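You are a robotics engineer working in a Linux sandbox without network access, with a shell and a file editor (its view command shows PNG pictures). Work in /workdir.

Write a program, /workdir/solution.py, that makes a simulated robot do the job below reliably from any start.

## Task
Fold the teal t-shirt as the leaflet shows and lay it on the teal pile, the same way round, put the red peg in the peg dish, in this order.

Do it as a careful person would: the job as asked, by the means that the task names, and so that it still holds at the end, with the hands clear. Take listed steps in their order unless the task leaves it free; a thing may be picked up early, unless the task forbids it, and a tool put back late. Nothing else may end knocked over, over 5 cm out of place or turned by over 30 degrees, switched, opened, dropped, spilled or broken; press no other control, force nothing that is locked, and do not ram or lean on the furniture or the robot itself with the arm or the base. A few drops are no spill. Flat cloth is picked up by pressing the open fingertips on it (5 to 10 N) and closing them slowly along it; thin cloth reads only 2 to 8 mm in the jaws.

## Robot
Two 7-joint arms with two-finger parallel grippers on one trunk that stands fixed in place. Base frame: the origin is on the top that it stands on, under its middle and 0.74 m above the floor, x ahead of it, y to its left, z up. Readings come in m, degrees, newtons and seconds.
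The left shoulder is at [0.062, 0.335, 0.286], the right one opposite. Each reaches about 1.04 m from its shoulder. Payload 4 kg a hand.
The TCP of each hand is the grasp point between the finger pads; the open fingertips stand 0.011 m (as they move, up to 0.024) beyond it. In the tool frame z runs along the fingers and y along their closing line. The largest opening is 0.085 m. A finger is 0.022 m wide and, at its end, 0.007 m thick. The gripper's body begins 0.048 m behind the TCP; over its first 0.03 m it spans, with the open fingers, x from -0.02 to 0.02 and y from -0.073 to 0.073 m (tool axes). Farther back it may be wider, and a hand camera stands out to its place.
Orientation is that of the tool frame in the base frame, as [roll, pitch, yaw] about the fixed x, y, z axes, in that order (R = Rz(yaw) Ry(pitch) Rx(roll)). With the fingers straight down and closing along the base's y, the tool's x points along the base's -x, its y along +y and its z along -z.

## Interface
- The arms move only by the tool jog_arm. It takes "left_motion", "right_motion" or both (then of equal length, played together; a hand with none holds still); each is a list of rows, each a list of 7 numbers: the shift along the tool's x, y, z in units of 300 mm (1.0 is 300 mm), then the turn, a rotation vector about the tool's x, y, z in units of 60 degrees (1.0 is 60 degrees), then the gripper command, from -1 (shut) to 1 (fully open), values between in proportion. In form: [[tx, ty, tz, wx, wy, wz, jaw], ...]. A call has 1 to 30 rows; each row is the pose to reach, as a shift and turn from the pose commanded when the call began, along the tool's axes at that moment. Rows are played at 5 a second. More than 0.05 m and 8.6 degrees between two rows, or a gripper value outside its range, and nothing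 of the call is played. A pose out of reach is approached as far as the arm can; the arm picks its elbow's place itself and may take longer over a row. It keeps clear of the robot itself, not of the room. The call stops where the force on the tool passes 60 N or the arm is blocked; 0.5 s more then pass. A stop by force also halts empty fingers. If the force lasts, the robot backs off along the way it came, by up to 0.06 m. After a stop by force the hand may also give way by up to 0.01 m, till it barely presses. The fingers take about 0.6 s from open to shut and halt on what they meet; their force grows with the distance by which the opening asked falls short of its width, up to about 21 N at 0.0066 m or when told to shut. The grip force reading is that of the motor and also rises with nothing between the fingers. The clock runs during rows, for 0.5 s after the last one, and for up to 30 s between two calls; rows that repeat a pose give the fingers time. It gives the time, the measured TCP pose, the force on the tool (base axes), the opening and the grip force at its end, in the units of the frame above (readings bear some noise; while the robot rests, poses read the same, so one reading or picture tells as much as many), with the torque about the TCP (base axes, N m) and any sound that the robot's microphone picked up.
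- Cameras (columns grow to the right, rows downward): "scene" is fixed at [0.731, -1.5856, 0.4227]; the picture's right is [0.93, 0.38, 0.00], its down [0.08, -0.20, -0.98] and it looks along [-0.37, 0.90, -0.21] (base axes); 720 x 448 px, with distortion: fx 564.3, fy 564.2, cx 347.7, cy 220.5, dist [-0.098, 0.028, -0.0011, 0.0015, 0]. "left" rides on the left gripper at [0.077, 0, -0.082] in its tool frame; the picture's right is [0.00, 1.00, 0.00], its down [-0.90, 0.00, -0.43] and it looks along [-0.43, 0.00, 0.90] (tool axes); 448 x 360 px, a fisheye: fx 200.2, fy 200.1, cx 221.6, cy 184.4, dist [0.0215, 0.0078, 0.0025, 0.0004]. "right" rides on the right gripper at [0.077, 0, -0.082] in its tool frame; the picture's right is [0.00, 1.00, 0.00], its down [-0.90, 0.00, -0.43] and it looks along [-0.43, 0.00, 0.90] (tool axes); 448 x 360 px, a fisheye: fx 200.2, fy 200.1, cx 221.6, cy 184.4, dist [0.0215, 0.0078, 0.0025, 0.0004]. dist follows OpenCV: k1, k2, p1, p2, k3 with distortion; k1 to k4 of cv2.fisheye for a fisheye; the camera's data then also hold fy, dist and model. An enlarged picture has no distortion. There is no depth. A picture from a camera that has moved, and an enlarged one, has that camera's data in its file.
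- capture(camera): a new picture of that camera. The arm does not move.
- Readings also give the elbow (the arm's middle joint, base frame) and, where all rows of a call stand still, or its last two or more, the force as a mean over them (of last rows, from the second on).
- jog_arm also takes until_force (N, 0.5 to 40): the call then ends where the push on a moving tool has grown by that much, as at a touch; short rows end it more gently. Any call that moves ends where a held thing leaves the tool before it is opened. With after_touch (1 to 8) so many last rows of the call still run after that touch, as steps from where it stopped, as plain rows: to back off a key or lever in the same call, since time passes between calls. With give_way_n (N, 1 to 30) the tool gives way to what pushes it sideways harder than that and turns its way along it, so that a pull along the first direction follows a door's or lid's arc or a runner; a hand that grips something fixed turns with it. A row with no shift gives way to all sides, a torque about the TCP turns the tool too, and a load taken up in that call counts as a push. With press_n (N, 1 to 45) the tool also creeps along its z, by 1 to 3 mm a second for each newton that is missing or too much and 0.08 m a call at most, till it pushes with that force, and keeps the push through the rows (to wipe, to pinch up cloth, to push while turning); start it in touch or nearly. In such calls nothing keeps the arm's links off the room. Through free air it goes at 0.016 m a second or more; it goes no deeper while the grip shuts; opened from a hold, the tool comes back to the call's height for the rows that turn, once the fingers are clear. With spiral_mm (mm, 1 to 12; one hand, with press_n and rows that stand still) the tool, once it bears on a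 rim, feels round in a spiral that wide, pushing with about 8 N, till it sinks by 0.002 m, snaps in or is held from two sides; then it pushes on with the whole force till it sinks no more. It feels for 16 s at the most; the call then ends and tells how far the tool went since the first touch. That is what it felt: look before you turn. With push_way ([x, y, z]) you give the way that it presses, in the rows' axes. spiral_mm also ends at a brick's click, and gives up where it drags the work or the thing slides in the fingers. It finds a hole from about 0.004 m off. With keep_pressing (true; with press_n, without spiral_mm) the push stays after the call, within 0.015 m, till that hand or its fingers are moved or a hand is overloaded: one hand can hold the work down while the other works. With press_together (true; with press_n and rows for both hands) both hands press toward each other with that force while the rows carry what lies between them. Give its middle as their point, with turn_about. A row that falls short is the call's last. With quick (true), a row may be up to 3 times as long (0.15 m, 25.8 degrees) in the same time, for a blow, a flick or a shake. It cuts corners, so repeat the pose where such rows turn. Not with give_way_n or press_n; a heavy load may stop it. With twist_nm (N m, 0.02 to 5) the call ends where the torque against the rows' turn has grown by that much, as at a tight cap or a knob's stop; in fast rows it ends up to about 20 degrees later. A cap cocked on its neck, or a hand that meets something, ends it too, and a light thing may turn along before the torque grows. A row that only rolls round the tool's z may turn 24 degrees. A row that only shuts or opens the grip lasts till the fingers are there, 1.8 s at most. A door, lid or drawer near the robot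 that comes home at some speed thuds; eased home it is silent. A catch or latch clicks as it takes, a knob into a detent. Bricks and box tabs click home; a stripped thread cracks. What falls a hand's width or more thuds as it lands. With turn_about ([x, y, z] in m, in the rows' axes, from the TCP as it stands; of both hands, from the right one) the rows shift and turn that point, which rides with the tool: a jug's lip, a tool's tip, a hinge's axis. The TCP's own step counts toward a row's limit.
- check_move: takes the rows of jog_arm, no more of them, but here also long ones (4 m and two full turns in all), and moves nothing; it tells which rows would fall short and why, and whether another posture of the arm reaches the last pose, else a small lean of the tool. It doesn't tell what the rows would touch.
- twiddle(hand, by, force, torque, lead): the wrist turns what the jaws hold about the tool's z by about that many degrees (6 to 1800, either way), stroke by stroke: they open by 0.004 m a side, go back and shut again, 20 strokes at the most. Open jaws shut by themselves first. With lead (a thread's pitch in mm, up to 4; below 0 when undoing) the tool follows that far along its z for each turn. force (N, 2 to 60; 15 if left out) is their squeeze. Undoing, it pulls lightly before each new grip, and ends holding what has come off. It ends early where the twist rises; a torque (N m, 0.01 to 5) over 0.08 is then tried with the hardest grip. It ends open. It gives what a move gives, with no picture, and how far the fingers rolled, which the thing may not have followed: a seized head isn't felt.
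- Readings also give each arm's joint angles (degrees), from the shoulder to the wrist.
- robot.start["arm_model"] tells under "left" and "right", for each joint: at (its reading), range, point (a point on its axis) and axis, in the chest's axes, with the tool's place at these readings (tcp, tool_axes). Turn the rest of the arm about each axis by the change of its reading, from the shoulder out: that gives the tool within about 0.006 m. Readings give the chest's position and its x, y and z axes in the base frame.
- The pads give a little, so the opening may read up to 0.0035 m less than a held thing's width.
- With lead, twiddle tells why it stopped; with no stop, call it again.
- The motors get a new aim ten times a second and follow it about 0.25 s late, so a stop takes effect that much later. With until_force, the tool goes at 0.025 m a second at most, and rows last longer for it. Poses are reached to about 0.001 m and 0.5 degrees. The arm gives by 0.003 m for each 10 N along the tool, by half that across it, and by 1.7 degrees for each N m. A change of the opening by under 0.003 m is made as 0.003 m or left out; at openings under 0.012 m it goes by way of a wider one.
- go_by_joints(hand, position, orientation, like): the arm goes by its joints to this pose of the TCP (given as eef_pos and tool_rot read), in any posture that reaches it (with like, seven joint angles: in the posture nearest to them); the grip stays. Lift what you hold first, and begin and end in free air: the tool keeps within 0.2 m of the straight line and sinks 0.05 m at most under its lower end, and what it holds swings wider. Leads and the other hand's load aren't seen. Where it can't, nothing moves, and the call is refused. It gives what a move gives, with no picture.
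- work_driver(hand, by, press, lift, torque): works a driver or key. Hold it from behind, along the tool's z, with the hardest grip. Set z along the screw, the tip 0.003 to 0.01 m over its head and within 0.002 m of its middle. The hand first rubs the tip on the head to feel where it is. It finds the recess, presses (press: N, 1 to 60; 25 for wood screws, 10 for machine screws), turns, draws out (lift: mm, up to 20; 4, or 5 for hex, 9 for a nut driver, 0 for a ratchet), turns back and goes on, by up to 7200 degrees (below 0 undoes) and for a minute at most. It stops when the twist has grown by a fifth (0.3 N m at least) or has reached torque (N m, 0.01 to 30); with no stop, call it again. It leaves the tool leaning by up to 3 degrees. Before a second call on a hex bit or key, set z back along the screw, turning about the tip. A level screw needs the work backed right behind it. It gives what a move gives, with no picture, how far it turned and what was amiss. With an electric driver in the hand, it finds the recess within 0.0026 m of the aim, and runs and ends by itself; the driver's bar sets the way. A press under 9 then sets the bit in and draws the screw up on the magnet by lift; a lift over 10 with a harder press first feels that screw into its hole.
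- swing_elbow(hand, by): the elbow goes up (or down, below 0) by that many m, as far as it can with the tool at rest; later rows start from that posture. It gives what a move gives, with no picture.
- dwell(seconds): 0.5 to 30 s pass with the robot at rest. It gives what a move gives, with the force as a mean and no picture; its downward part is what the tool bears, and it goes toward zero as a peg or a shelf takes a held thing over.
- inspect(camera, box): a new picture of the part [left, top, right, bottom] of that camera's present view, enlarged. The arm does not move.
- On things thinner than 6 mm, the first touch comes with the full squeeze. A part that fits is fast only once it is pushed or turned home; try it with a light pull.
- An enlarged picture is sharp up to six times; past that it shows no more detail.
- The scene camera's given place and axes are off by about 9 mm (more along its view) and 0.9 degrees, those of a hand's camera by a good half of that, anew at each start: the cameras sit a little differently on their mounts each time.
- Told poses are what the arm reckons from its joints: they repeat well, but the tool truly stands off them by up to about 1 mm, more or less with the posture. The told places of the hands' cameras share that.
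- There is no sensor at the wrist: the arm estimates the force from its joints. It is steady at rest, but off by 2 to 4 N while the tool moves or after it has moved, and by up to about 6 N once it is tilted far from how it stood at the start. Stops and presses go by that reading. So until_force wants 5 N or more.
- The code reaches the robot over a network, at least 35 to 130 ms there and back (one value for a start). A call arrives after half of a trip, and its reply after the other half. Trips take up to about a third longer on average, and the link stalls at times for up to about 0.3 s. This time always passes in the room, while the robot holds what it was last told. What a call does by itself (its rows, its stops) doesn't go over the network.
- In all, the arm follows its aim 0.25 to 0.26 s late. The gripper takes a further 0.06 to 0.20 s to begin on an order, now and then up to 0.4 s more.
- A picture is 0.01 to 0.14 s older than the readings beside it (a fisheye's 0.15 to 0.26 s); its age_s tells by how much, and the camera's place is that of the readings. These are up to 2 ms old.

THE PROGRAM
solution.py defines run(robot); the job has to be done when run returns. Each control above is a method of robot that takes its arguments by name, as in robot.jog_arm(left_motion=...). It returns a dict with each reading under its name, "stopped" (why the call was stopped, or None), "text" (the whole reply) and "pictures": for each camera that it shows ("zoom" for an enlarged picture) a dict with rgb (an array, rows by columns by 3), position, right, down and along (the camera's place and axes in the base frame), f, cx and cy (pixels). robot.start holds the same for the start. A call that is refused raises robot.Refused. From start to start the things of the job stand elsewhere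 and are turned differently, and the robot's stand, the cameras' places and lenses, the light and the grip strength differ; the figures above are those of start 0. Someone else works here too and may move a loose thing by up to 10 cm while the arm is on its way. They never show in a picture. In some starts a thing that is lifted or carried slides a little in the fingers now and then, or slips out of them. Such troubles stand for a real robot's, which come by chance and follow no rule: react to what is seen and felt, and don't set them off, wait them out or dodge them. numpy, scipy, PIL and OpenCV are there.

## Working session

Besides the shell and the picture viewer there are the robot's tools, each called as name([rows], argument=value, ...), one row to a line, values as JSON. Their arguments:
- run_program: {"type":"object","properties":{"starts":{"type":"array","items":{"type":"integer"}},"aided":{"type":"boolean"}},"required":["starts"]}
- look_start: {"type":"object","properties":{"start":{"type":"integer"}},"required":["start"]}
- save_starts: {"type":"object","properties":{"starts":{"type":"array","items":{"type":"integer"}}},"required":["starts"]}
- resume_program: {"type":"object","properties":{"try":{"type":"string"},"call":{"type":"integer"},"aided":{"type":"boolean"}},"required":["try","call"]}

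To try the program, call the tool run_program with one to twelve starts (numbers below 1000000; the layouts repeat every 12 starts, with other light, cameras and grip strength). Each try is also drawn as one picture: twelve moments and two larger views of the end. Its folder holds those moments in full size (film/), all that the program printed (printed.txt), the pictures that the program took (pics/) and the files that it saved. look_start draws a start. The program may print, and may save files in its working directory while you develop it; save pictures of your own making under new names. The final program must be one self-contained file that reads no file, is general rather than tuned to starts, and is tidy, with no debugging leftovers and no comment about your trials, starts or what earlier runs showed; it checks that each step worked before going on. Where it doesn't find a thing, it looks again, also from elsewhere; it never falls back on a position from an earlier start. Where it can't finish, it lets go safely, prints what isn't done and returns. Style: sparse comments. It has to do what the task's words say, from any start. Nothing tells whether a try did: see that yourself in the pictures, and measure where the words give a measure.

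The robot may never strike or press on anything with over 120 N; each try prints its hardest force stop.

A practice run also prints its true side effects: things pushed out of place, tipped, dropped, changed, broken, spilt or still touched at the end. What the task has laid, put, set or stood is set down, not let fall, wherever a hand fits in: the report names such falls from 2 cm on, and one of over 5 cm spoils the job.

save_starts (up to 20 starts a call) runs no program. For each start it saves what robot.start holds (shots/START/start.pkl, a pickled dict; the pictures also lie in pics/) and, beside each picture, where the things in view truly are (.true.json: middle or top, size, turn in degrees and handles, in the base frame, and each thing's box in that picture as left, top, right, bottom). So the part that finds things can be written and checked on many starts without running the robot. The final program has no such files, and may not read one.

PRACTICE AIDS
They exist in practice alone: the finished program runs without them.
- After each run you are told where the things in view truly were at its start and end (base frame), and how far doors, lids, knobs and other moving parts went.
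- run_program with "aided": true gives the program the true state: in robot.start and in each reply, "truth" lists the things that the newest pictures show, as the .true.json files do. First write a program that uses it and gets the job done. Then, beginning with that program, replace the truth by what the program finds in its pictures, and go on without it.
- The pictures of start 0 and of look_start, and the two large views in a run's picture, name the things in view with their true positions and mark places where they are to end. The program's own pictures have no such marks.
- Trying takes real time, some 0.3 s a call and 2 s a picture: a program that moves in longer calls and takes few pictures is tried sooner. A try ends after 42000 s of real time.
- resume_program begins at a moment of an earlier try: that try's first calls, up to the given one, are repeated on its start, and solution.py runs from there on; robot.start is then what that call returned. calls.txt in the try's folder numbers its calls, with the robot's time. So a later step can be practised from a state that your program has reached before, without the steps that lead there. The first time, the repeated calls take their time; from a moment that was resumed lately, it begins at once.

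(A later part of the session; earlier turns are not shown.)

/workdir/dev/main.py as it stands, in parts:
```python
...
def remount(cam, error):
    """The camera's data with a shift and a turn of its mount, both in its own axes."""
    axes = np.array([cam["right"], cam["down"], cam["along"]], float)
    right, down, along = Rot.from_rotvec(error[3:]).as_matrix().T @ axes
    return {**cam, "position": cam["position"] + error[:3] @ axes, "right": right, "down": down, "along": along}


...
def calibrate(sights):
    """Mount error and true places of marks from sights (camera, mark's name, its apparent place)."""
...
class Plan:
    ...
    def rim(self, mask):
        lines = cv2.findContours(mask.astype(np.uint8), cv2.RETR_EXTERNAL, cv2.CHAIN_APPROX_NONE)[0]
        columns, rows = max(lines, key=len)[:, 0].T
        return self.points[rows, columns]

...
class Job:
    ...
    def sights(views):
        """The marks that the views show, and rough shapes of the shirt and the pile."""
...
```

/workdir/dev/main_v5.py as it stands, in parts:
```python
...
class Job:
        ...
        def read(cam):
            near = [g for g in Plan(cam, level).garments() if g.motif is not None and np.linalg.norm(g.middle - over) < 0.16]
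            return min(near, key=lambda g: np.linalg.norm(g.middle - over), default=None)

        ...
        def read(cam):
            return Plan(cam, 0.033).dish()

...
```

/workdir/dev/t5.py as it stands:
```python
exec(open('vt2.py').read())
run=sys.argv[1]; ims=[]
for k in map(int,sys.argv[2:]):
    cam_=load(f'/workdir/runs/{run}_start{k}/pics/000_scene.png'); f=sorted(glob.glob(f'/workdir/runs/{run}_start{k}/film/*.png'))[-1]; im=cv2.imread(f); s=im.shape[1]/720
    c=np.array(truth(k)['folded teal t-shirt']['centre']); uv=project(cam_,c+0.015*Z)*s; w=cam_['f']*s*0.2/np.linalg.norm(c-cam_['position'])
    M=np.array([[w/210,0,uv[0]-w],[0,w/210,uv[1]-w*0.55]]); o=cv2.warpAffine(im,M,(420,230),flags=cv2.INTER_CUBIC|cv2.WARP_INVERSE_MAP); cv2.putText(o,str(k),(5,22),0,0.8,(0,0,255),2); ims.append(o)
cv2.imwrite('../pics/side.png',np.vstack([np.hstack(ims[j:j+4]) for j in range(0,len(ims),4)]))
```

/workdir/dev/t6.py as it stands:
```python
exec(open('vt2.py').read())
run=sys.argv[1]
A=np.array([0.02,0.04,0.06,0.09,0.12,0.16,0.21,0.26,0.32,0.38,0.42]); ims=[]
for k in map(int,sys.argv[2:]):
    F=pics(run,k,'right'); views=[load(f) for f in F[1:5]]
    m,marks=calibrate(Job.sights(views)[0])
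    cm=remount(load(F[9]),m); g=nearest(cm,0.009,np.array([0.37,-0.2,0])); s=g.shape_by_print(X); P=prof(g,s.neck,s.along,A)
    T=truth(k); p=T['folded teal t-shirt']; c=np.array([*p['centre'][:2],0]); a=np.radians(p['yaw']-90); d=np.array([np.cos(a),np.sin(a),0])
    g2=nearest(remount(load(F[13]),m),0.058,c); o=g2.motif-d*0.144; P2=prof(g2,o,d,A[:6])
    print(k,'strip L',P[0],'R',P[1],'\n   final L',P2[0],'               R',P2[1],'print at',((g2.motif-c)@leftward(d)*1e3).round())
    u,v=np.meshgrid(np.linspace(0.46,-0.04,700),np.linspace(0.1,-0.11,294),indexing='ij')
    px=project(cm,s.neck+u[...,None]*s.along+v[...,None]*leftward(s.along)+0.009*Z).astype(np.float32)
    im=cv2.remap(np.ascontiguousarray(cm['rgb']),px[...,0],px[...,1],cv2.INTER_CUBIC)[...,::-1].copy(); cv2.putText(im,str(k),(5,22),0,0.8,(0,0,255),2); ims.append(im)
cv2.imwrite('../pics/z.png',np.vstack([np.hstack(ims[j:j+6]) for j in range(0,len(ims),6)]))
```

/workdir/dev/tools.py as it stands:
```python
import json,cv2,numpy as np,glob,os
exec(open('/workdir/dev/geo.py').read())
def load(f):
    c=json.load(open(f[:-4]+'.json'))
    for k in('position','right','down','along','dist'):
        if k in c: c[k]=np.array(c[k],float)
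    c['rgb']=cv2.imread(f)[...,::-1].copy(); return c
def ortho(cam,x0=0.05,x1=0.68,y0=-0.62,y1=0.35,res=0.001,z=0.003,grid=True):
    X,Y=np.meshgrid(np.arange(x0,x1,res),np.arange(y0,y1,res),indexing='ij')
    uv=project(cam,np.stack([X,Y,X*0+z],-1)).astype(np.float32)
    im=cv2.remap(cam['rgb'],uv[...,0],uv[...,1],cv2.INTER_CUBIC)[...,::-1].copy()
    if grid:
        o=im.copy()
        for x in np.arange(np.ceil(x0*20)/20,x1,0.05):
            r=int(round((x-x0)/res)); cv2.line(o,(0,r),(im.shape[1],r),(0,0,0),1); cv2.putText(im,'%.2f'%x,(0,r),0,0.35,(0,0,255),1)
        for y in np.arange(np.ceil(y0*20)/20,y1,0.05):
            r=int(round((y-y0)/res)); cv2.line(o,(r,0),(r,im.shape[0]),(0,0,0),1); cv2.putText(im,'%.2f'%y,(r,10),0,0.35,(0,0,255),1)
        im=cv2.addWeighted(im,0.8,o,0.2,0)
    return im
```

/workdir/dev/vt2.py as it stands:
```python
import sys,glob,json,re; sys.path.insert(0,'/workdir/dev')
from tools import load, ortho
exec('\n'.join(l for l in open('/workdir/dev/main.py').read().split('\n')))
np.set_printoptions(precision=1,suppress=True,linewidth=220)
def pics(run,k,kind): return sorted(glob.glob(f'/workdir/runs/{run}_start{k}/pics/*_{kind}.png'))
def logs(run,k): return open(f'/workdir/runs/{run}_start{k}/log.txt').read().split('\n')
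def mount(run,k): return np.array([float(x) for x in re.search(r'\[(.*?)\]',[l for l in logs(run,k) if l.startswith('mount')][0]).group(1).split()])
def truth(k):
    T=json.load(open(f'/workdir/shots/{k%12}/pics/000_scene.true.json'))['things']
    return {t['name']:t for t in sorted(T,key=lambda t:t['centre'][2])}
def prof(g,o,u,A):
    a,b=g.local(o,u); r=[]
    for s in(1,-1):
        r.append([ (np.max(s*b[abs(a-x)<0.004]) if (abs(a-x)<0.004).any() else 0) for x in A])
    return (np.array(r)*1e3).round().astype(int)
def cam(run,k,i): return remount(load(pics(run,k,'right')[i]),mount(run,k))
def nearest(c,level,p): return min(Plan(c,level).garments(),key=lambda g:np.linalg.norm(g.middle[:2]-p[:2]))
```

run_program(starts=[36,37,38,39,40,41,42,43,44,45,46,47], aided=false)

```text
start 36: the program ran to its end; ended at 137 s after 73 calls; force stops 0; side effects: none; picture: runs/016_start36/film.png
truly, at the start (base frame, m): teal t-shirt middle [0.366, -0.292, 0.002], its own corners (two of the hem, then the upper outer ends) [[0.581, -0.48, 0.002], [0.612, -0.149, -0.001], [0.275, -0.031, 0.003], [0.228, -0.533, 0.003]], the middle of its top edge [0.164, -0.273, 0.002], 100% lying open; red peg middle [0.178, 0.017, 0.008], turned 166.0 degrees; peg dish middle [0.071, 0.179, 0.018], turned 102.0 degrees; folded teal t-shirt middle [0.396, 0.166, 0.031], turned 101.0 degrees; folded teal t-shirt middle [0.385, 0.153, 0.01], turned 99.0 degrees; washing basket middle [0.39, -0.71, 0.03], turned 90.0 degrees
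truly, at the end (base frame, m): teal t-shirt middle [0.402, 0.165, 0.055], its own corners (two of the hem, then the upper outer ends) [[0.308, 0.098, 0.049], [0.292, 0.194, 0.043], [0.368, 0.144, 0.047], [0.349, 0.2, 0.061]], the middle of its top edge [0.296, 0.136, 0.043], 28% lying open; red peg middle [0.071, 0.178, 0.013], turned -180.0 degrees; peg dish middle [0.071, 0.179, 0.018], turned 102.0 degrees; folded teal t-shirt middle [0.396, 0.166, 0.031], turned 101.0 degrees; folded teal t-shirt middle [0.385, 0.153, 0.01], turned 99.0 degrees

start 37: the program ran to its end; ended at 142 s after 73 calls; force stops 0; side effects: none; picture: runs/016_start37/film.png
truly, at the start (base frame, m): teal t-shirt middle [0.36, -0.309, 0.002], its own corners (two of the hem, then the upper outer ends) [[0.593, -0.473, 0.002], [0.59, -0.14, 0.002], [0.243, -0.058, 0.003], [0.248, -0.563, 0.003]], the middle of its top edge [0.157, -0.311, 0.002], 100% lying open; red peg middle [0.248, 0.06, 0.008], turned 9.0 degrees; peg dish middle [0.181, 0.198, 0.018], turned -110.0 degrees; folded teal t-shirt middle [0.459, 0.154, 0.031], turned 90.0 degrees; folded teal t-shirt middle [0.449, 0.151, 0.01], turned 87.0 degrees
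truly, at the end (base frame, m): teal t-shirt middle [0.466, 0.153, 0.054], its own corners (two of the hem, then the upper outer ends) [[0.361, 0.116, 0.047], [0.36, 0.173, 0.051], [0.426, 0.126, 0.051], [0.43, 0.203, 0.054]], the middle of its top edge [0.357, 0.151, 0.049], 27% lying open; red peg middle [0.177, 0.196, 0.013], turned -1.0 degrees; peg dish middle [0.181, 0.198, 0.018], turned -110.0 degrees; folded teal t-shirt middle [0.459, 0.154, 0.031], turned 90.0 degrees; folded teal t-shirt middle [0.449, 0.151, 0.01], turned 87.0 degrees

start 38: the program ran to its end; ended at 139 s after 73 calls; force stops 0; side effects: none; picture: runs/016_start38/film.png
truly, at the start (base frame, m): teal t-shirt middle [0.35, -0.302, 0.002], its own corners (two of the hem, then the upper outer ends) [[0.584, -0.465, 0.002], [0.578, -0.132, 0.002], [0.231, -0.052, 0.003], [0.239, -0.556, 0.003]], the middle of its top edge [0.147, -0.306, 0.002], 100% lying open; red peg middle [0.135, -0.026, 0.008], turned -19.0 degrees; peg dish middle [0.163, 0.155, 0.018], turned 121.0 degrees; folded teal t-shirt middle [0.42, 0.159, 0.031], turned 116.0 degrees; washing basket middle [0.39, -0.71, 0.03], turned 90.0 degrees; folded teal t-shirt middle [0.413, 0.154, 0.01], turned 113.0 degrees
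truly, at the end (base frame, m): teal t-shirt middle [0.428, 0.161, 0.054], its own corners (two of the hem, then the upper outer ends) [[0.346, 0.095, 0.051], [0.33, 0.137, 0.047], [0.374, 0.139, 0.054], [0.372, 0.196, 0.055]], the middle of its top edge [0.333, 0.108, 0.046], 27% lying open; red peg middle [0.163, 0.151, 0.013], turned -1.0 degrees; peg dish middle [0.163, 0.155, 0.018], turned 121.0 degrees; folded teal t-shirt middle [0.42, 0.159, 0.031], turned 116.0 degrees; folded teal t-shirt middle [0.413, 0.154, 0.01], turned 113.0 degrees

start 39: the program ran to its end; ended at 137 s after 73 calls; force stops 0; side effects: none; picture: runs/016_start39/film.png
truly, at the start (base frame, m): teal t-shirt middle [0.358, -0.275, 0.002], its own corners (two of the hem, then the upper outer ends) [[0.583, -0.45, 0.002], [0.595, -0.117, 0.002], [0.253, -0.019, 0.002], [0.234, -0.523, 0.003]], the middle of its top edge [0.155, -0.267, 0.002], 100% lying open; red peg middle [0.165, 0.018, 0.008], turned 167.0 degrees; peg dish middle [0.098, 0.151, 0.018], turned 89.0 degrees; folded teal t-shirt middle [0.429, 0.189, 0.031], turned 95.0 degrees; folded teal t-shirt middle [0.417, 0.182, 0.01], turned 92.0 degrees; washing basket middle [0.39, -0.71, 0.03], turned 90.0 degrees
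truly, at the end (base frame, m): teal t-shirt middle [0.439, 0.187, 0.056], its own corners (two of the hem, then the upper outer ends) [[0.348, 0.164, 0.053], [0.337, 0.194, 0.05], [0.398, 0.183, 0.054], [0.396, 0.248, 0.057]], the middle of its top edge [0.332, 0.167, 0.043], 26% lying open; red peg middle [0.097, 0.151, 0.013], turned -179.0 degrees; peg dish middle [0.098, 0.151, 0.018], turned 89.0 degrees; folded teal t-shirt middle [0.429, 0.189, 0.031], turned 95.0 degrees; folded teal t-shirt middle [0.417, 0.182, 0.01], turned 92.0 degrees

start 40: the program ran to its end; ended at 139 s after 73 calls; force stops 0; side effects: none; picture: runs/016_start40/film.png
truly, at the start (base frame, m): teal t-shirt middle [0.345, -0.292, 0.002], its own corners (two of the hem, then the upper outer ends) [[0.574, -0.461, 0.002], [0.578, -0.128, 0.002], [0.233, -0.038, 0.003], [0.227, -0.543, 0.003]], the middle of its top edge [0.142, -0.289, 0.002], 100% lying open; red peg middle [0.086, -0.051, 0.008], turned -90.0 degrees; peg dish middle [0.068, 0.19, 0.018], turned 79.0 degrees; washing basket middle [0.39, -0.71, 0.03], turned 90.0 degrees; folded teal t-shirt middle [0.387, 0.129, 0.031], turned 68.0 degrees; folded teal t-shirt middle [0.378, 0.125, 0.01], turned 66.0 degrees
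truly, at the end (base frame, m): teal t-shirt middle [0.394, 0.128, 0.054], its own corners (two of the hem, then the upper outer ends) [[0.266, 0.115, 0.047], [0.307, 0.186, 0.049], [0.351, 0.114, 0.054], [0.392, 0.189, 0.055]], the middle of its top edge [0.291, 0.16, 0.046], 28% lying open; red peg middle [0.074, 0.189, 0.013], turned 0.0 degrees; peg dish middle [0.068, 0.19, 0.018], turned 79.0 degrees; folded teal t-shirt middle [0.387, 0.129, 0.031], turned 68.0 degrees; folded teal t-shirt middle [0.378, 0.125, 0.01], turned 66.0 degrees

start 41: the program ran to its end; ended at 137 s after 73 calls; force stops 0; side effects: none; picture: runs/016_start41/film.png
truly, at the start (base frame, m): teal t-shirt middle [0.352, -0.29, 0.002], its own corners (two of the hem, then the upper outer ends) [[0.571, -0.472, 0.002], [0.594, -0.139, 0.002], [0.255, -0.03, 0.003], [0.22, -0.534, 0.003]], the middle of its top edge [0.149, -0.276, 0.002], 100% lying open; red peg middle [0.313, 0.0, 0.008], turned -156.0 degrees; peg dish middle [0.103, 0.147, 0.018], turned 175.0 degrees; folded teal t-shirt middle [0.413, 0.186, 0.031], turned 90.0 degrees; folded teal t-shirt middle [0.403, 0.183, 0.01], turned 88.0 degrees; washing basket middle [0.39, -0.71, 0.03], turned 90.0 degrees
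truly, at the end (base frame, m): teal t-shirt middle [0.426, 0.184, 0.055], its own corners (two of the hem, then the upper outer ends) [[0.313, 0.155, 0.047], [0.317, 0.199, 0.059], [0.382, 0.167, 0.049], [0.399, 0.242, 0.058]], the middle of its top edge [0.32, 0.17, 0.056], 27% lying open; red peg middle [0.104, 0.145, 0.013], turned -180.0 degrees; peg dish middle [0.103, 0.147, 0.018], turned 175.0 degrees; folded teal t-shirt middle [0.413, 0.186, 0.031], turned 90.0 degrees; folded teal t-shirt middle [0.403, 0.183, 0.01], turned 88.0 degrees

start 42: the program ran to its end; ended at 143 s after 73 calls; force stops 0; side effects: none; picture: runs/016_start42/film.png
truly, at the start (base frame, m): teal t-shirt middle [0.35, -0.308, 0.002], its own corners (two of the hem, then the upper outer ends) [[0.585, -0.47, 0.002], [0.578, -0.137, 0.002], [0.23, -0.058, 0.003], [0.24, -0.563, 0.003]], the middle of its top edge [0.147, -0.312, 0.002], 100% lying open; red peg middle [0.225, 0.048, 0.008], turned 59.0 degrees; peg dish middle [0.2, 0.234, 0.018], turned -22.0 degrees; folded teal t-shirt middle [0.445, 0.158, 0.031], turned 93.0 degrees; folded teal t-shirt middle [0.433, 0.152, 0.01], turned 91.0 degrees; washing basket middle [0.39, -0.71, 0.03], turned 90.0 degrees
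truly, at the end (base frame, m): teal t-shirt middle [0.455, 0.161, 0.054], its own corners (two of the hem, then the upper outer ends) [[0.352, 0.137, 0.052], [0.354, 0.168, 0.051], [0.397, 0.118, 0.055], [0.413, 0.206, 0.055]], the middle of its top edge [0.349, 0.156, 0.053], 27% lying open; red peg middle [0.197, 0.236, 0.013], turned 0.0 degrees; peg dish middle [0.2, 0.234, 0.018], turned -22.0 degrees; folded teal t-shirt middle [0.445, 0.158, 0.031], turned 93.0 degrees; folded teal t-shirt middle [0.433, 0.152, 0.01], turned 91.0 degrees

start 43: the program ran to its end; ended at 145 s after 73 calls; force stops 0; side effects: none; picture: runs/016_start43/film.png
truly, at the start (base frame, m): teal t-shirt middle [0.345, -0.269, 0.002], its own corners (two of the hem, then the upper outer ends) [[0.574, -0.439, 0.002], [0.579, -0.106, 0.002], [0.234, -0.015, 0.003], [0.226, -0.519, 0.003]], the middle of its top edge [0.142, -0.266, 0.002], 100% lying open; red peg middle [0.047, 0.095, 0.008], turned 101.0 degrees; peg dish middle [0.22, 0.175, 0.018], turned 90.0 degrees; folded teal t-shirt middle [0.446, 0.162, 0.031], turned 98.0 degrees; folded teal t-shirt middle [0.435, 0.153, 0.01], turned 95.0 degrees
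truly, at the end (base frame, m): teal t-shirt middle [0.456, 0.161, 0.054], its own corners (two of the hem, then the upper outer ends) [[0.356, 0.117, 0.051], [0.349, 0.169, 0.051], [0.403, 0.148, 0.047], [0.413, 0.202, 0.054]], the middle of its top edge [0.348, 0.142, 0.048], 26% lying open; red peg middle [0.218, 0.173, 0.013], turned -15.0 degrees; peg dish middle [0.22, 0.175, 0.018], turned 90.0 degrees; folded teal t-shirt middle [0.446, 0.162, 0.031], turned 98.0 degrees; folded teal t-shirt middle [0.435, 0.153, 0.01], turned 95.0 degrees

start 44: the program ran to its end; ended at 141 s after 73 calls; force stops 0; side effects: none; picture: runs/016_start44/film.png
truly, at the start (base frame, m): teal t-shirt middle [0.344, -0.289, 0.002], its own corners (two of the hem, then the upper outer ends) [[0.576, -0.455, 0.002], [0.575, -0.122, 0.002], [0.229, -0.037, 0.003], [0.229, -0.542, 0.003]], the middle of its top edge [0.141, -0.289, 0.002], 100% lying open; red peg middle [0.152, 0.009, 0.008], turned -81.0 degrees; peg dish middle [0.055, 0.164, 0.018], turned 47.0 degrees; folded teal t-shirt middle [0.421, 0.088, 0.031], turned 76.0 degrees; folded teal t-shirt middle [0.412, 0.088, 0.01], turned 73.0 degrees; washing basket middle [0.39, -0.71, 0.03], turned 90.0 degrees
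truly, at the end (base frame, m): teal t-shirt middle [0.429, 0.086, 0.054], its own corners (two of the hem, then the upper outer ends) [[0.321, 0.086, 0.046], [0.338, 0.121, 0.051], [0.372, 0.088, 0.056], [0.42, 0.135, 0.054]], the middle of its top edge [0.322, 0.109, 0.044], 27% lying open; red peg middle [0.057, 0.161, 0.013], turned -1.0 degrees; peg dish middle [0.055, 0.164, 0.018], turned 47.0 degrees; folded teal t-shirt middle [0.421, 0.088, 0.031], turned 76.0 degrees; folded teal t-shirt middle [0.412, 0.088, 0.01], turned 73.0 degrees

start 45: the program ran to its end; ended at 135 s after 73 calls; force stops 0; side effects: none; picture: runs/016_start45/film.png
truly, at the start (base frame, m): teal t-shirt middle [0.344, -0.261, 0.002], its own corners (two of the hem, then the upper outer ends) [[0.571, -0.433, 0.002], [0.579, -0.1, 0.002], [0.235, -0.006, 0.003], [0.223, -0.51, 0.003]], the middle of its top edge [0.141, -0.256, 0.002], 100% lying open; red peg middle [0.307, -0.002, 0.008], turned 155.0 degrees; peg dish middle [0.086, 0.128, 0.018], turned -4.0 degrees; folded teal t-shirt middle [0.44, 0.178, 0.031], turned 84.0 degrees; folded teal t-shirt middle [0.43, 0.181, 0.01], turned 81.0 degrees; washing basket middle [0.39, -0.71, 0.03], turned 90.0 degrees
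truly, at the end (base frame, m): teal t-shirt middle [0.446, 0.176, 0.054], its own corners (two of the hem, then the upper outer ends) [[0.336, 0.152, 0.047], [0.344, 0.2, 0.051], [0.4, 0.17, 0.047], [0.421, 0.23, 0.054]], the middle of its top edge [0.336, 0.187, 0.05], 26% lying open; red peg middle [0.084, 0.129, 0.013], turned -178.0 degrees; peg dish middle [0.086, 0.128, 0.018], turned -4.0 degrees; folded teal t-shirt middle [0.44, 0.178, 0.031], turned 84.0 degrees; folded teal t-shirt middle [0.43, 0.181, 0.01], turned 81.0 degrees

start 46: the program ran to its end; ended at 141 s after 73 calls; force stops 0; side effects: none; picture: runs/016_start46/film.png
truly, at the start (base frame, m): teal t-shirt middle [0.35, -0.287, 0.002], its own corners (two of the hem, then the upper outer ends) [[0.58, -0.456, 0.002], [0.583, -0.123, 0.002], [0.237, -0.034, 0.003], [0.233, -0.538, 0.003]], the middle of its top edge [0.147, -0.285, 0.002], 100% lying open; red peg middle [0.097, -0.041, 0.008], turned 148.0 degrees; peg dish middle [0.17, 0.187, 0.018], turned -64.0 degrees; folded teal t-shirt middle [0.423, 0.194, 0.031], turned 77.0 degrees; folded teal t-shirt middle [0.414, 0.195, 0.01], turned 74.0 degrees; washing basket middle [0.39, -0.71, 0.03], turned 90.0 degrees
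truly, at the end (base frame, m): teal t-shirt middle [0.425, 0.195, 0.054], its own corners (two of the hem, then the upper outer ends) [[0.309, 0.176, 0.046], [0.333, 0.222, 0.054], [0.372, 0.187, 0.049], [0.393, 0.252, 0.055]], the middle of its top edge [0.323, 0.224, 0.052], 27% lying open; red peg middle [0.173, 0.192, 0.013], turned -150.0 degrees; peg dish middle [0.17, 0.187, 0.018], turned -64.0 degrees; folded teal t-shirt middle [0.423, 0.194, 0.031], turned 77.0 degrees; folded teal t-shirt middle [0.414, 0.195, 0.01], turned 74.0 degrees

start 47: the program ran to its end; ended at 135 s after 73 calls; force stops 0; side effects: none; picture: runs/016_start47/film.png
truly, at the start (base frame, m): teal t-shirt middle [0.363, -0.275, 0.002], its own corners (two of the hem, then the upper outer ends) [[0.588, -0.45, 0.002], [0.6, -0.117, 0.002], [0.258, -0.019, 0.003], [0.239, -0.523, 0.003]], the middle of its top edge [0.16, -0.267, 0.002], 100% lying open; red peg middle [0.109, -0.014, 0.008], turned 178.0 degrees; peg dish middle [0.166, 0.169, 0.018], turned 99.0 degrees; washing basket middle [0.39, -0.71, 0.03], turned 90.0 degrees; folded teal t-shirt middle [0.433, 0.152, 0.031], turned 107.0 degrees; folded teal t-shirt middle [0.423, 0.14, 0.01], turned 104.0 degrees
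truly, at the end (base frame, m): teal t-shirt middle [0.441, 0.157, 0.052], its own corners (two of the hem, then the upper outer ends) [[0.351, 0.094, 0.052], [0.336, 0.149, 0.052], [0.389, 0.11, 0.05], [0.387, 0.202, 0.056]], the middle of its top edge [0.336, 0.125, 0.051], 28% lying open; red peg middle [0.166, 0.167, 0.013], turned 151.0 degrees; peg dish middle [0.166, 0.169, 0.018], turned 99.0 degrees; folded teal t-shirt middle [0.433, 0.152, 0.031], turned 107.0 degrees; folded teal t-shirt middle [0.423, 0.14, 0.01], turned 104.0 degrees
```

```bash
cd /workdir/dev; cat ../runs/016_start*/printed.txt; python3 t4.py 016 $(seq 36 47); python3 t5.py 016 $(seq 36 47); python3 t6.py 016 $(seq 36 47)
```

```text
36 L 74 96 R 84 108 W 159 202 ends -115 108 len 223 | pile L 88 R 94 ends -107 110 | turn 0.9
37 L 84 96 R 80 93 W 164 189 ends -109 113 len 222 | pile L 92 R 90 ends -106 111 | turn 0.4
38 L 81 92 R 83 95 W 165 186 ends -108 111 len 219 | pile L 90 R 92 ends -106 111 | turn -0.2
39 L 77 85 R 86 92 W 165 176 ends -108 114 len 222 | pile L 92 R 90 ends -106 113 | turn 1.1
40 L 84 100 R 80 97 W 164 195 ends -116 112 len 228 | pile L 92 R 91 ends -109 112 | turn 0.8
41 L 75 87 R 86 98 W 162 185 ends -107 118 len 225 | pile L 91 R 92 ends -106 112 | turn 2.4
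42 L 79 103 R 82 93 W 161 196 ends -108 116 len 224 | pile L 91 R 92 ends -108 113 | turn -1.5
43 L 81 85 R 78 95 W 159 179 ends -114 115 len 228 | pile L 92 R 91 ends -108 112 | turn 2.2
44 L 79 94 R 86 89 W 165 183 ends -111 116 len 227 | pile L 93 R 92 ends -107 114 | turn -1.6
45 L 80 93 R 81 93 W 162 186 ends -116 109 len 225 | pile L 92 R 92 ends -109 111 | turn 1.4
46 L 77 102 R 76 90 W 153 191 ends -111 108 len 219 | pile L 92 R 89 ends -106 109 | turn -1.8
47 L 83 103 R 84 94 W 168 197 ends -111 115 len 226 | pile L 92 R 92 ends -108 111 | turn -0.9
36 strip L [87 87 87 88 87 86 85 84 83 86 87] R [89 87 86 85 83 80 79 80 81 80 80] 
   final L [ 98 100  99  94  90  86]                R [103 102  99  95  90  83] print at -4.0
37 strip L [91 92 92 91 91 92 91 90 89 91 89] R [81 80 80 79 79 79 79 79 80 80 80] 
   final L [100  99  98  96  94  90]                R [89 89 88 88 82 81] print at -4.0
38 strip L [92 91 92 89 87 91 91 90 89 90 86] R [80 81 80 80 77 74 72 71 72 72 75] 
   final L [97 99 99 95 93 90]                R [87 87 85 85 82 78] print at -7.0
39 strip L [89 89 89 89 89 91 91 90 88 90 90] R [82 82 81 80 78 77 78 78 77 79 79] 
   final L [88 92 93 93 92 91]                R [80 83 84 81 78 77] print at -9.0
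40 strip L [87 89 89 87 87 89 90 89 87 88 87] R [83 83 84 84 82 81 82 81 79 80 79] 
   final L [100 100  99  96  93  90]                R [97 93 93 90 85 83] print at -0.0
41 strip L [88 89 90 92 93 95 96 94 93 94 91] R [83 84 83 83 82 80 78 75 74 75 76] 
   final L [94 95 95 94 94 93]                R [88 90 89 87 84 80] print at -8.0
42 strip L [76 77 79 82 81 81 81 81 80 80 73] R [82 84 86 84 84 84 85 84 84 84 84] 
   final L [101 101  98  95  90  85]                R [94 93 91 92 88 85] print at 2.0
43 strip L [79 80 82 82 82 85 86 85 79 87 88] R [86 85 85 85 82 78 77 78 78 77 76] 
   final L [86 86 86 87 86 85]                R [93 92 91 89 85 81] print at -2.0
44 strip L [86 87 87 87 88 89 89 90 89 91 90] R [80 81 81 81 79 77 74 73 74 75 78] 
   final L [100  99  97  95  93  90]                R [83 84 83 82 81 80] print at -5.0
45 strip L [81 82 83 82 84 86 87 88 88 86 88] R [85 86 85 85 82 78 77 78 79 78 75] 
   final L [89 93 92 88 87 86]                R [93 93 93 91 87 82] print at -0.0
46 strip L [88 88 87 87 84 84 84 83 84 84 79] R [78 78 78 78 77 77 76 77 77 78 75] 
   final L [100 100  98  94  91  84]                R [92 90 87 84 81 80] print at 2.0
47 strip L [88 90 91 90 90 90 89 87 88 89 88] R [89 87 86 84 81 78 76 77 78 77 75] 
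   final L [ 99 102 103 101  99  92]                R [94 95 93 90 86 85] print at 0.0
```

View /workdir/pics/top.png

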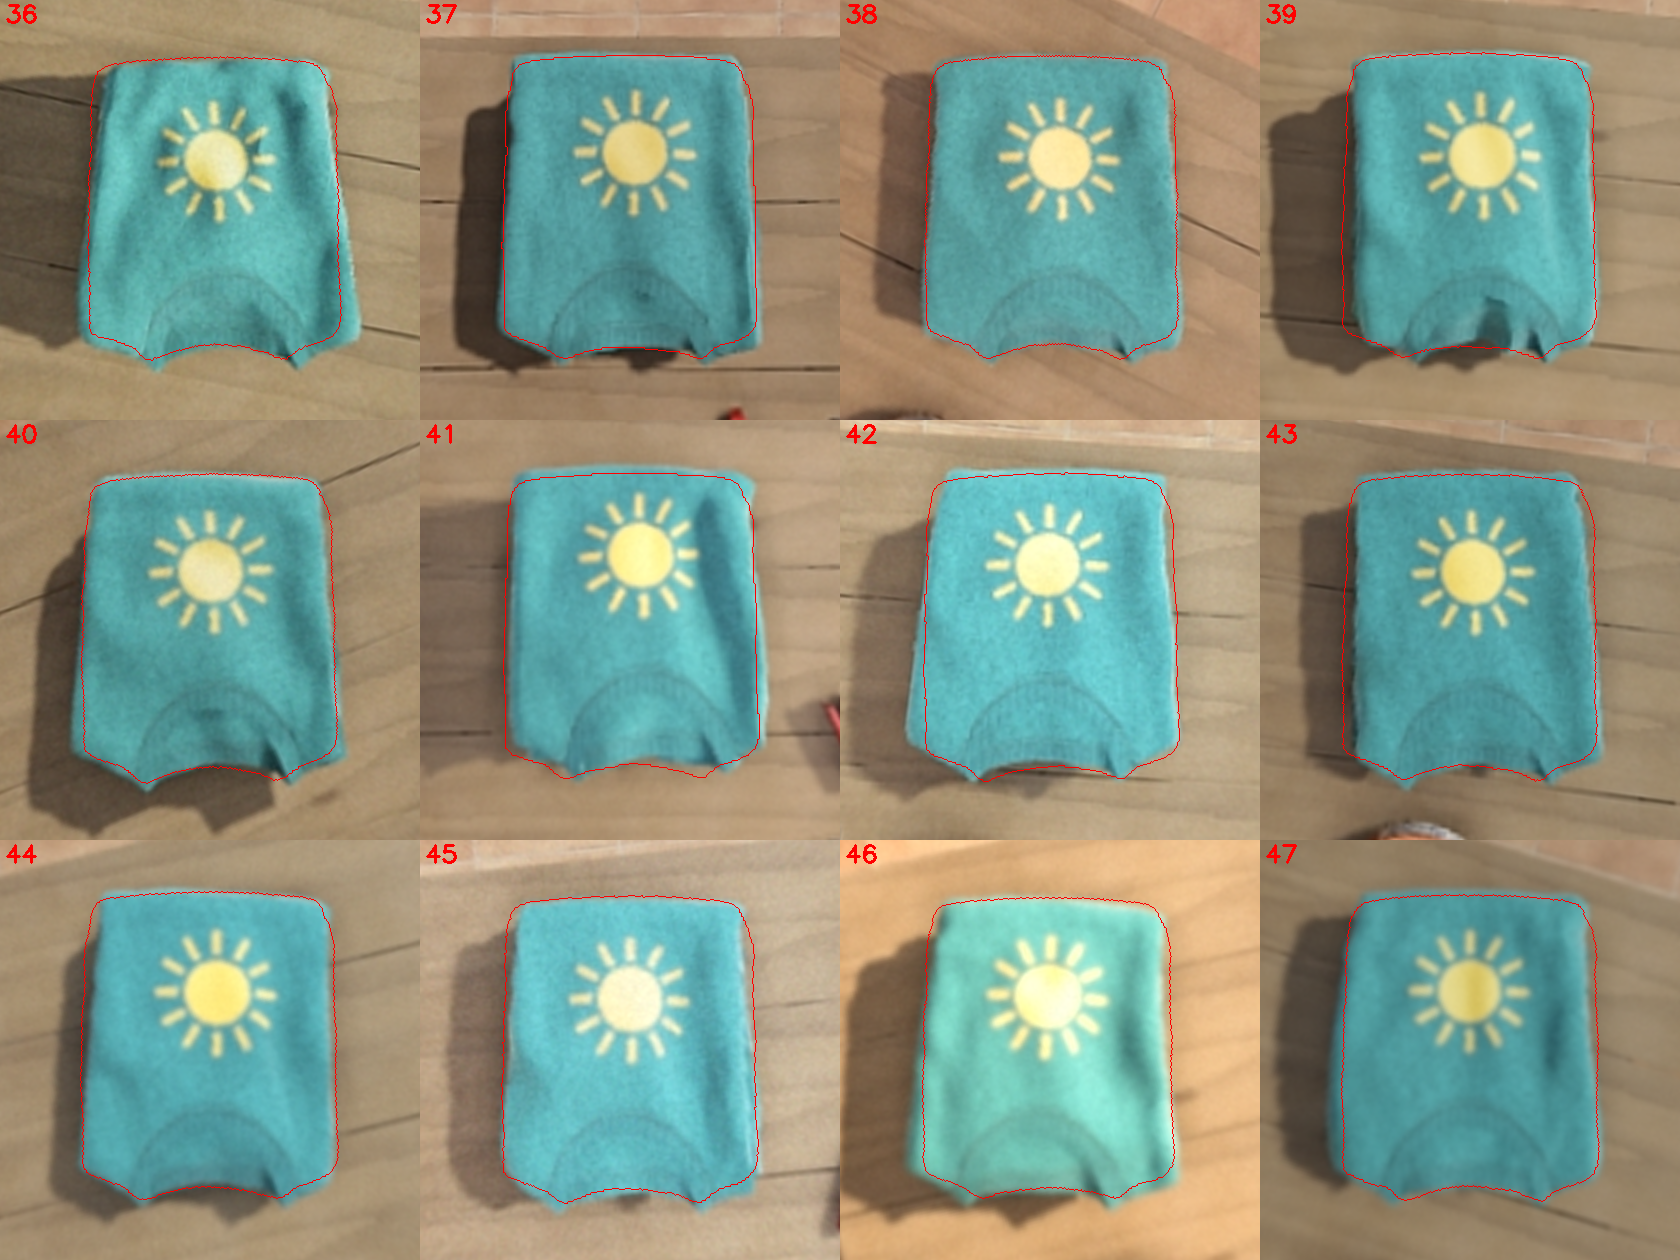

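View /workdir/pics/side.png

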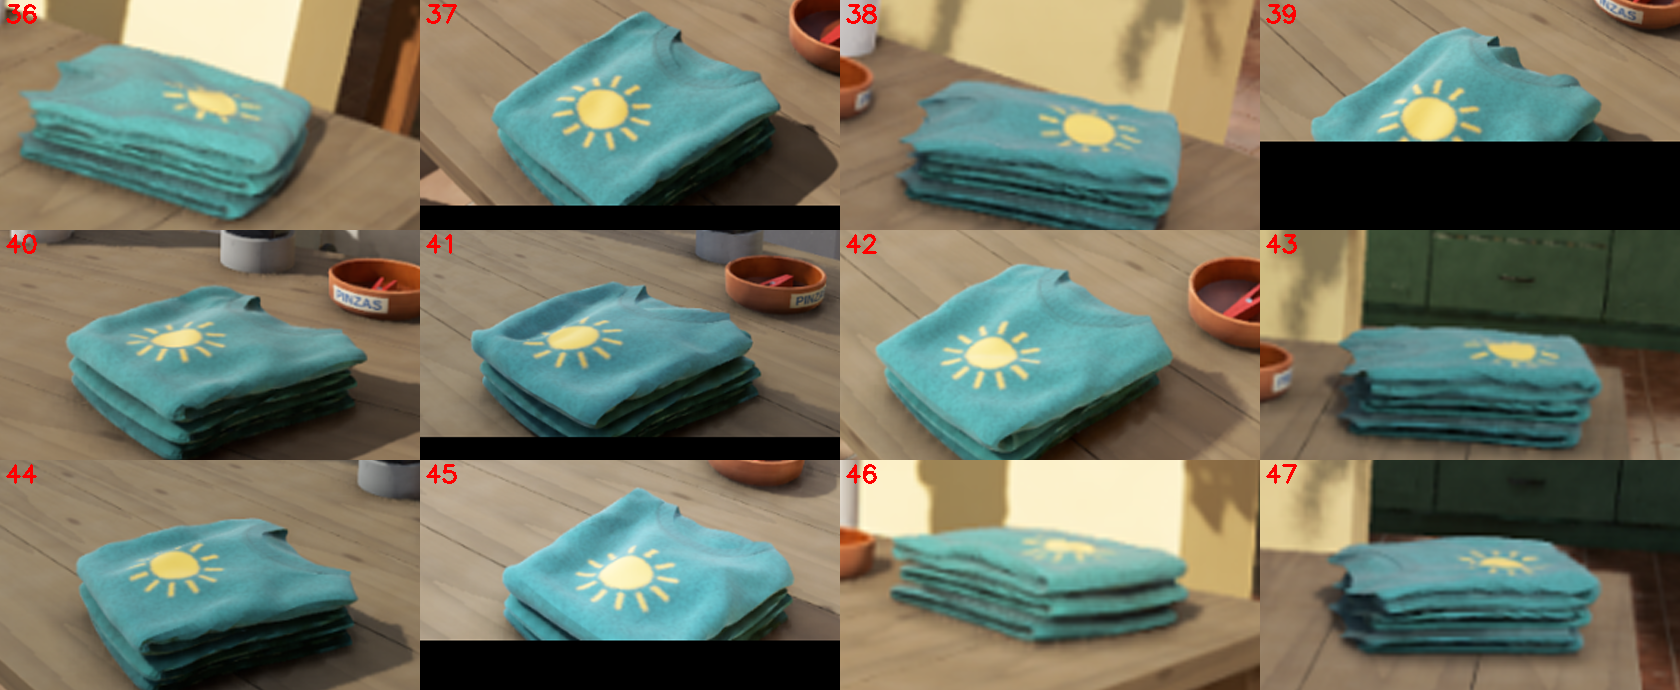

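```bash
cd /workdir/dev; cat > t8.py <<'E'
exec(open('vt2.py').read())
import pickle,os
rows=[]
def cfg(run,k):
    j=k%12
    if run=='013': return [0.035,0.042][j%2],[5,9][j//2%2],[0.05,0.06][(j+j//2+j//4)%2],0.083,0.089
    if run=='014': return 0.037,6,0.055,0.083,0.089
    if run=='015': return [0.04,0.044][j%2],[3,6][j//2%2],0.055,0.082,[0.079,0.082,0.084][j//4]
    if run=='016': return 0.044,4,0.055,0.08,0.082
def measure(run,k):
    F=pics(run,k,'right'); m,marks=calibrate(Job.sights([load(f) for f in F[1:5]])[0])
    T=truth(k); p=T['folded teal t-shirt']; c=np.array([*p['centre'][:2],0]); a=np.radians(p['yaw']-90); d=np.array([np.cos(a),np.sin(a),0])
    g=nearest(remount(load(F[13]),m),0.058,c); P=prof(g,c,d,np.arange(-0.08,0.091,0.01)); W=P.sum(0)
    g0=nearest(remount(load(F[10]),m),marks['pile'][2],c)
    fill=lambda g:g.area/np.prod(cv2.minAreaRect(g.rim[:,:2].astype(np.float32))[1])
    return W.max(),W[-3:].mean(),fill(g),fill(g0),max(P[0].max()-np.median(P[0]),P[1].max()-np.median(P[1])),P.max()
if __name__=='__main__':
    for run,K in(('013',12),('014',24),('015',12),('016',36)):
        for k in range(K,K+12): rows.append([*cfg(run,k),*measure(run,k)])
    R=np.array(rows); np.save('fit.npy',R); np.set_printoptions(precision=3)
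    for j in range(4): print(R[12*j:12*j+12,5:].mean(0),R[12*j:12*j+12,5:].min(0),R[12*j:12*j+12,5:].max(0))
    Xm=np.c_[np.ones(48),R[:,0]*1e3-40,R[:,1]-5,R[:,2]*1e3-55,(R[:,3]+R[:,4])*1e3-168]
    for n,j in(('Wmax',5),('Wfold',6),('fill',7),('stick',9),('edge',10)):
        y=R[:,j]*(100 if j==7 else 1); b=np.linalg.lstsq(Xm,y,rcond=None)[0]; s=(y-Xm@b).std(ddof=5); print(n,b,'+-',s*np.sqrt(np.diag(np.linalg.inv(Xm.T@Xm))),'sd',round(s,1))
E
python3 t8.py
```

```text
[190.75  174.556   0.894   0.93    6.042  98.333] [179.    161.333   0.852   0.927   2.     90.   ] [204.    181.      0.92    0.935  13.    106.   ]
[190.167 177.361   0.903   0.93    6.083 100.083] [182.    174.      0.88    0.928   3.     95.   ] [199.    180.333   0.92    0.937  11.    110.   ]
[191.25  173.194   0.893   0.93    7.292  99.25 ] [175.    169.      0.858   0.926   4.     92.   ] [203.    177.333   0.926   0.938  12.5   105.   ]
[189.083 166.667   0.889   0.931   6.833  98.333] [176.    160.667   0.846   0.927   3.5    92.   ] [203.    173.      0.923   0.937  12.    108.   ]
Wmax [190.978   0.387  -1.256  -0.517   0.582] +- [1.105 0.466 0.774 0.409 0.385] sd 7.1
Wfold [173.257  -0.578   0.194  -0.      0.289] +- [0.671 0.283 0.47  0.249 0.234] sd 4.3
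fill [89.369 -0.136  0.295  0.081 -0.067] +- [0.289 0.122 0.203 0.107 0.101] sd 1.9
stick [ 6.792  0.05  -0.546 -0.258  0.075] +- [0.429 0.181 0.3   0.159 0.149] sd 2.8
edge [99.364  0.094 -0.687 -0.433  0.243] +- [0.705 0.298 0.494 0.261 0.245] sd 4.5
```

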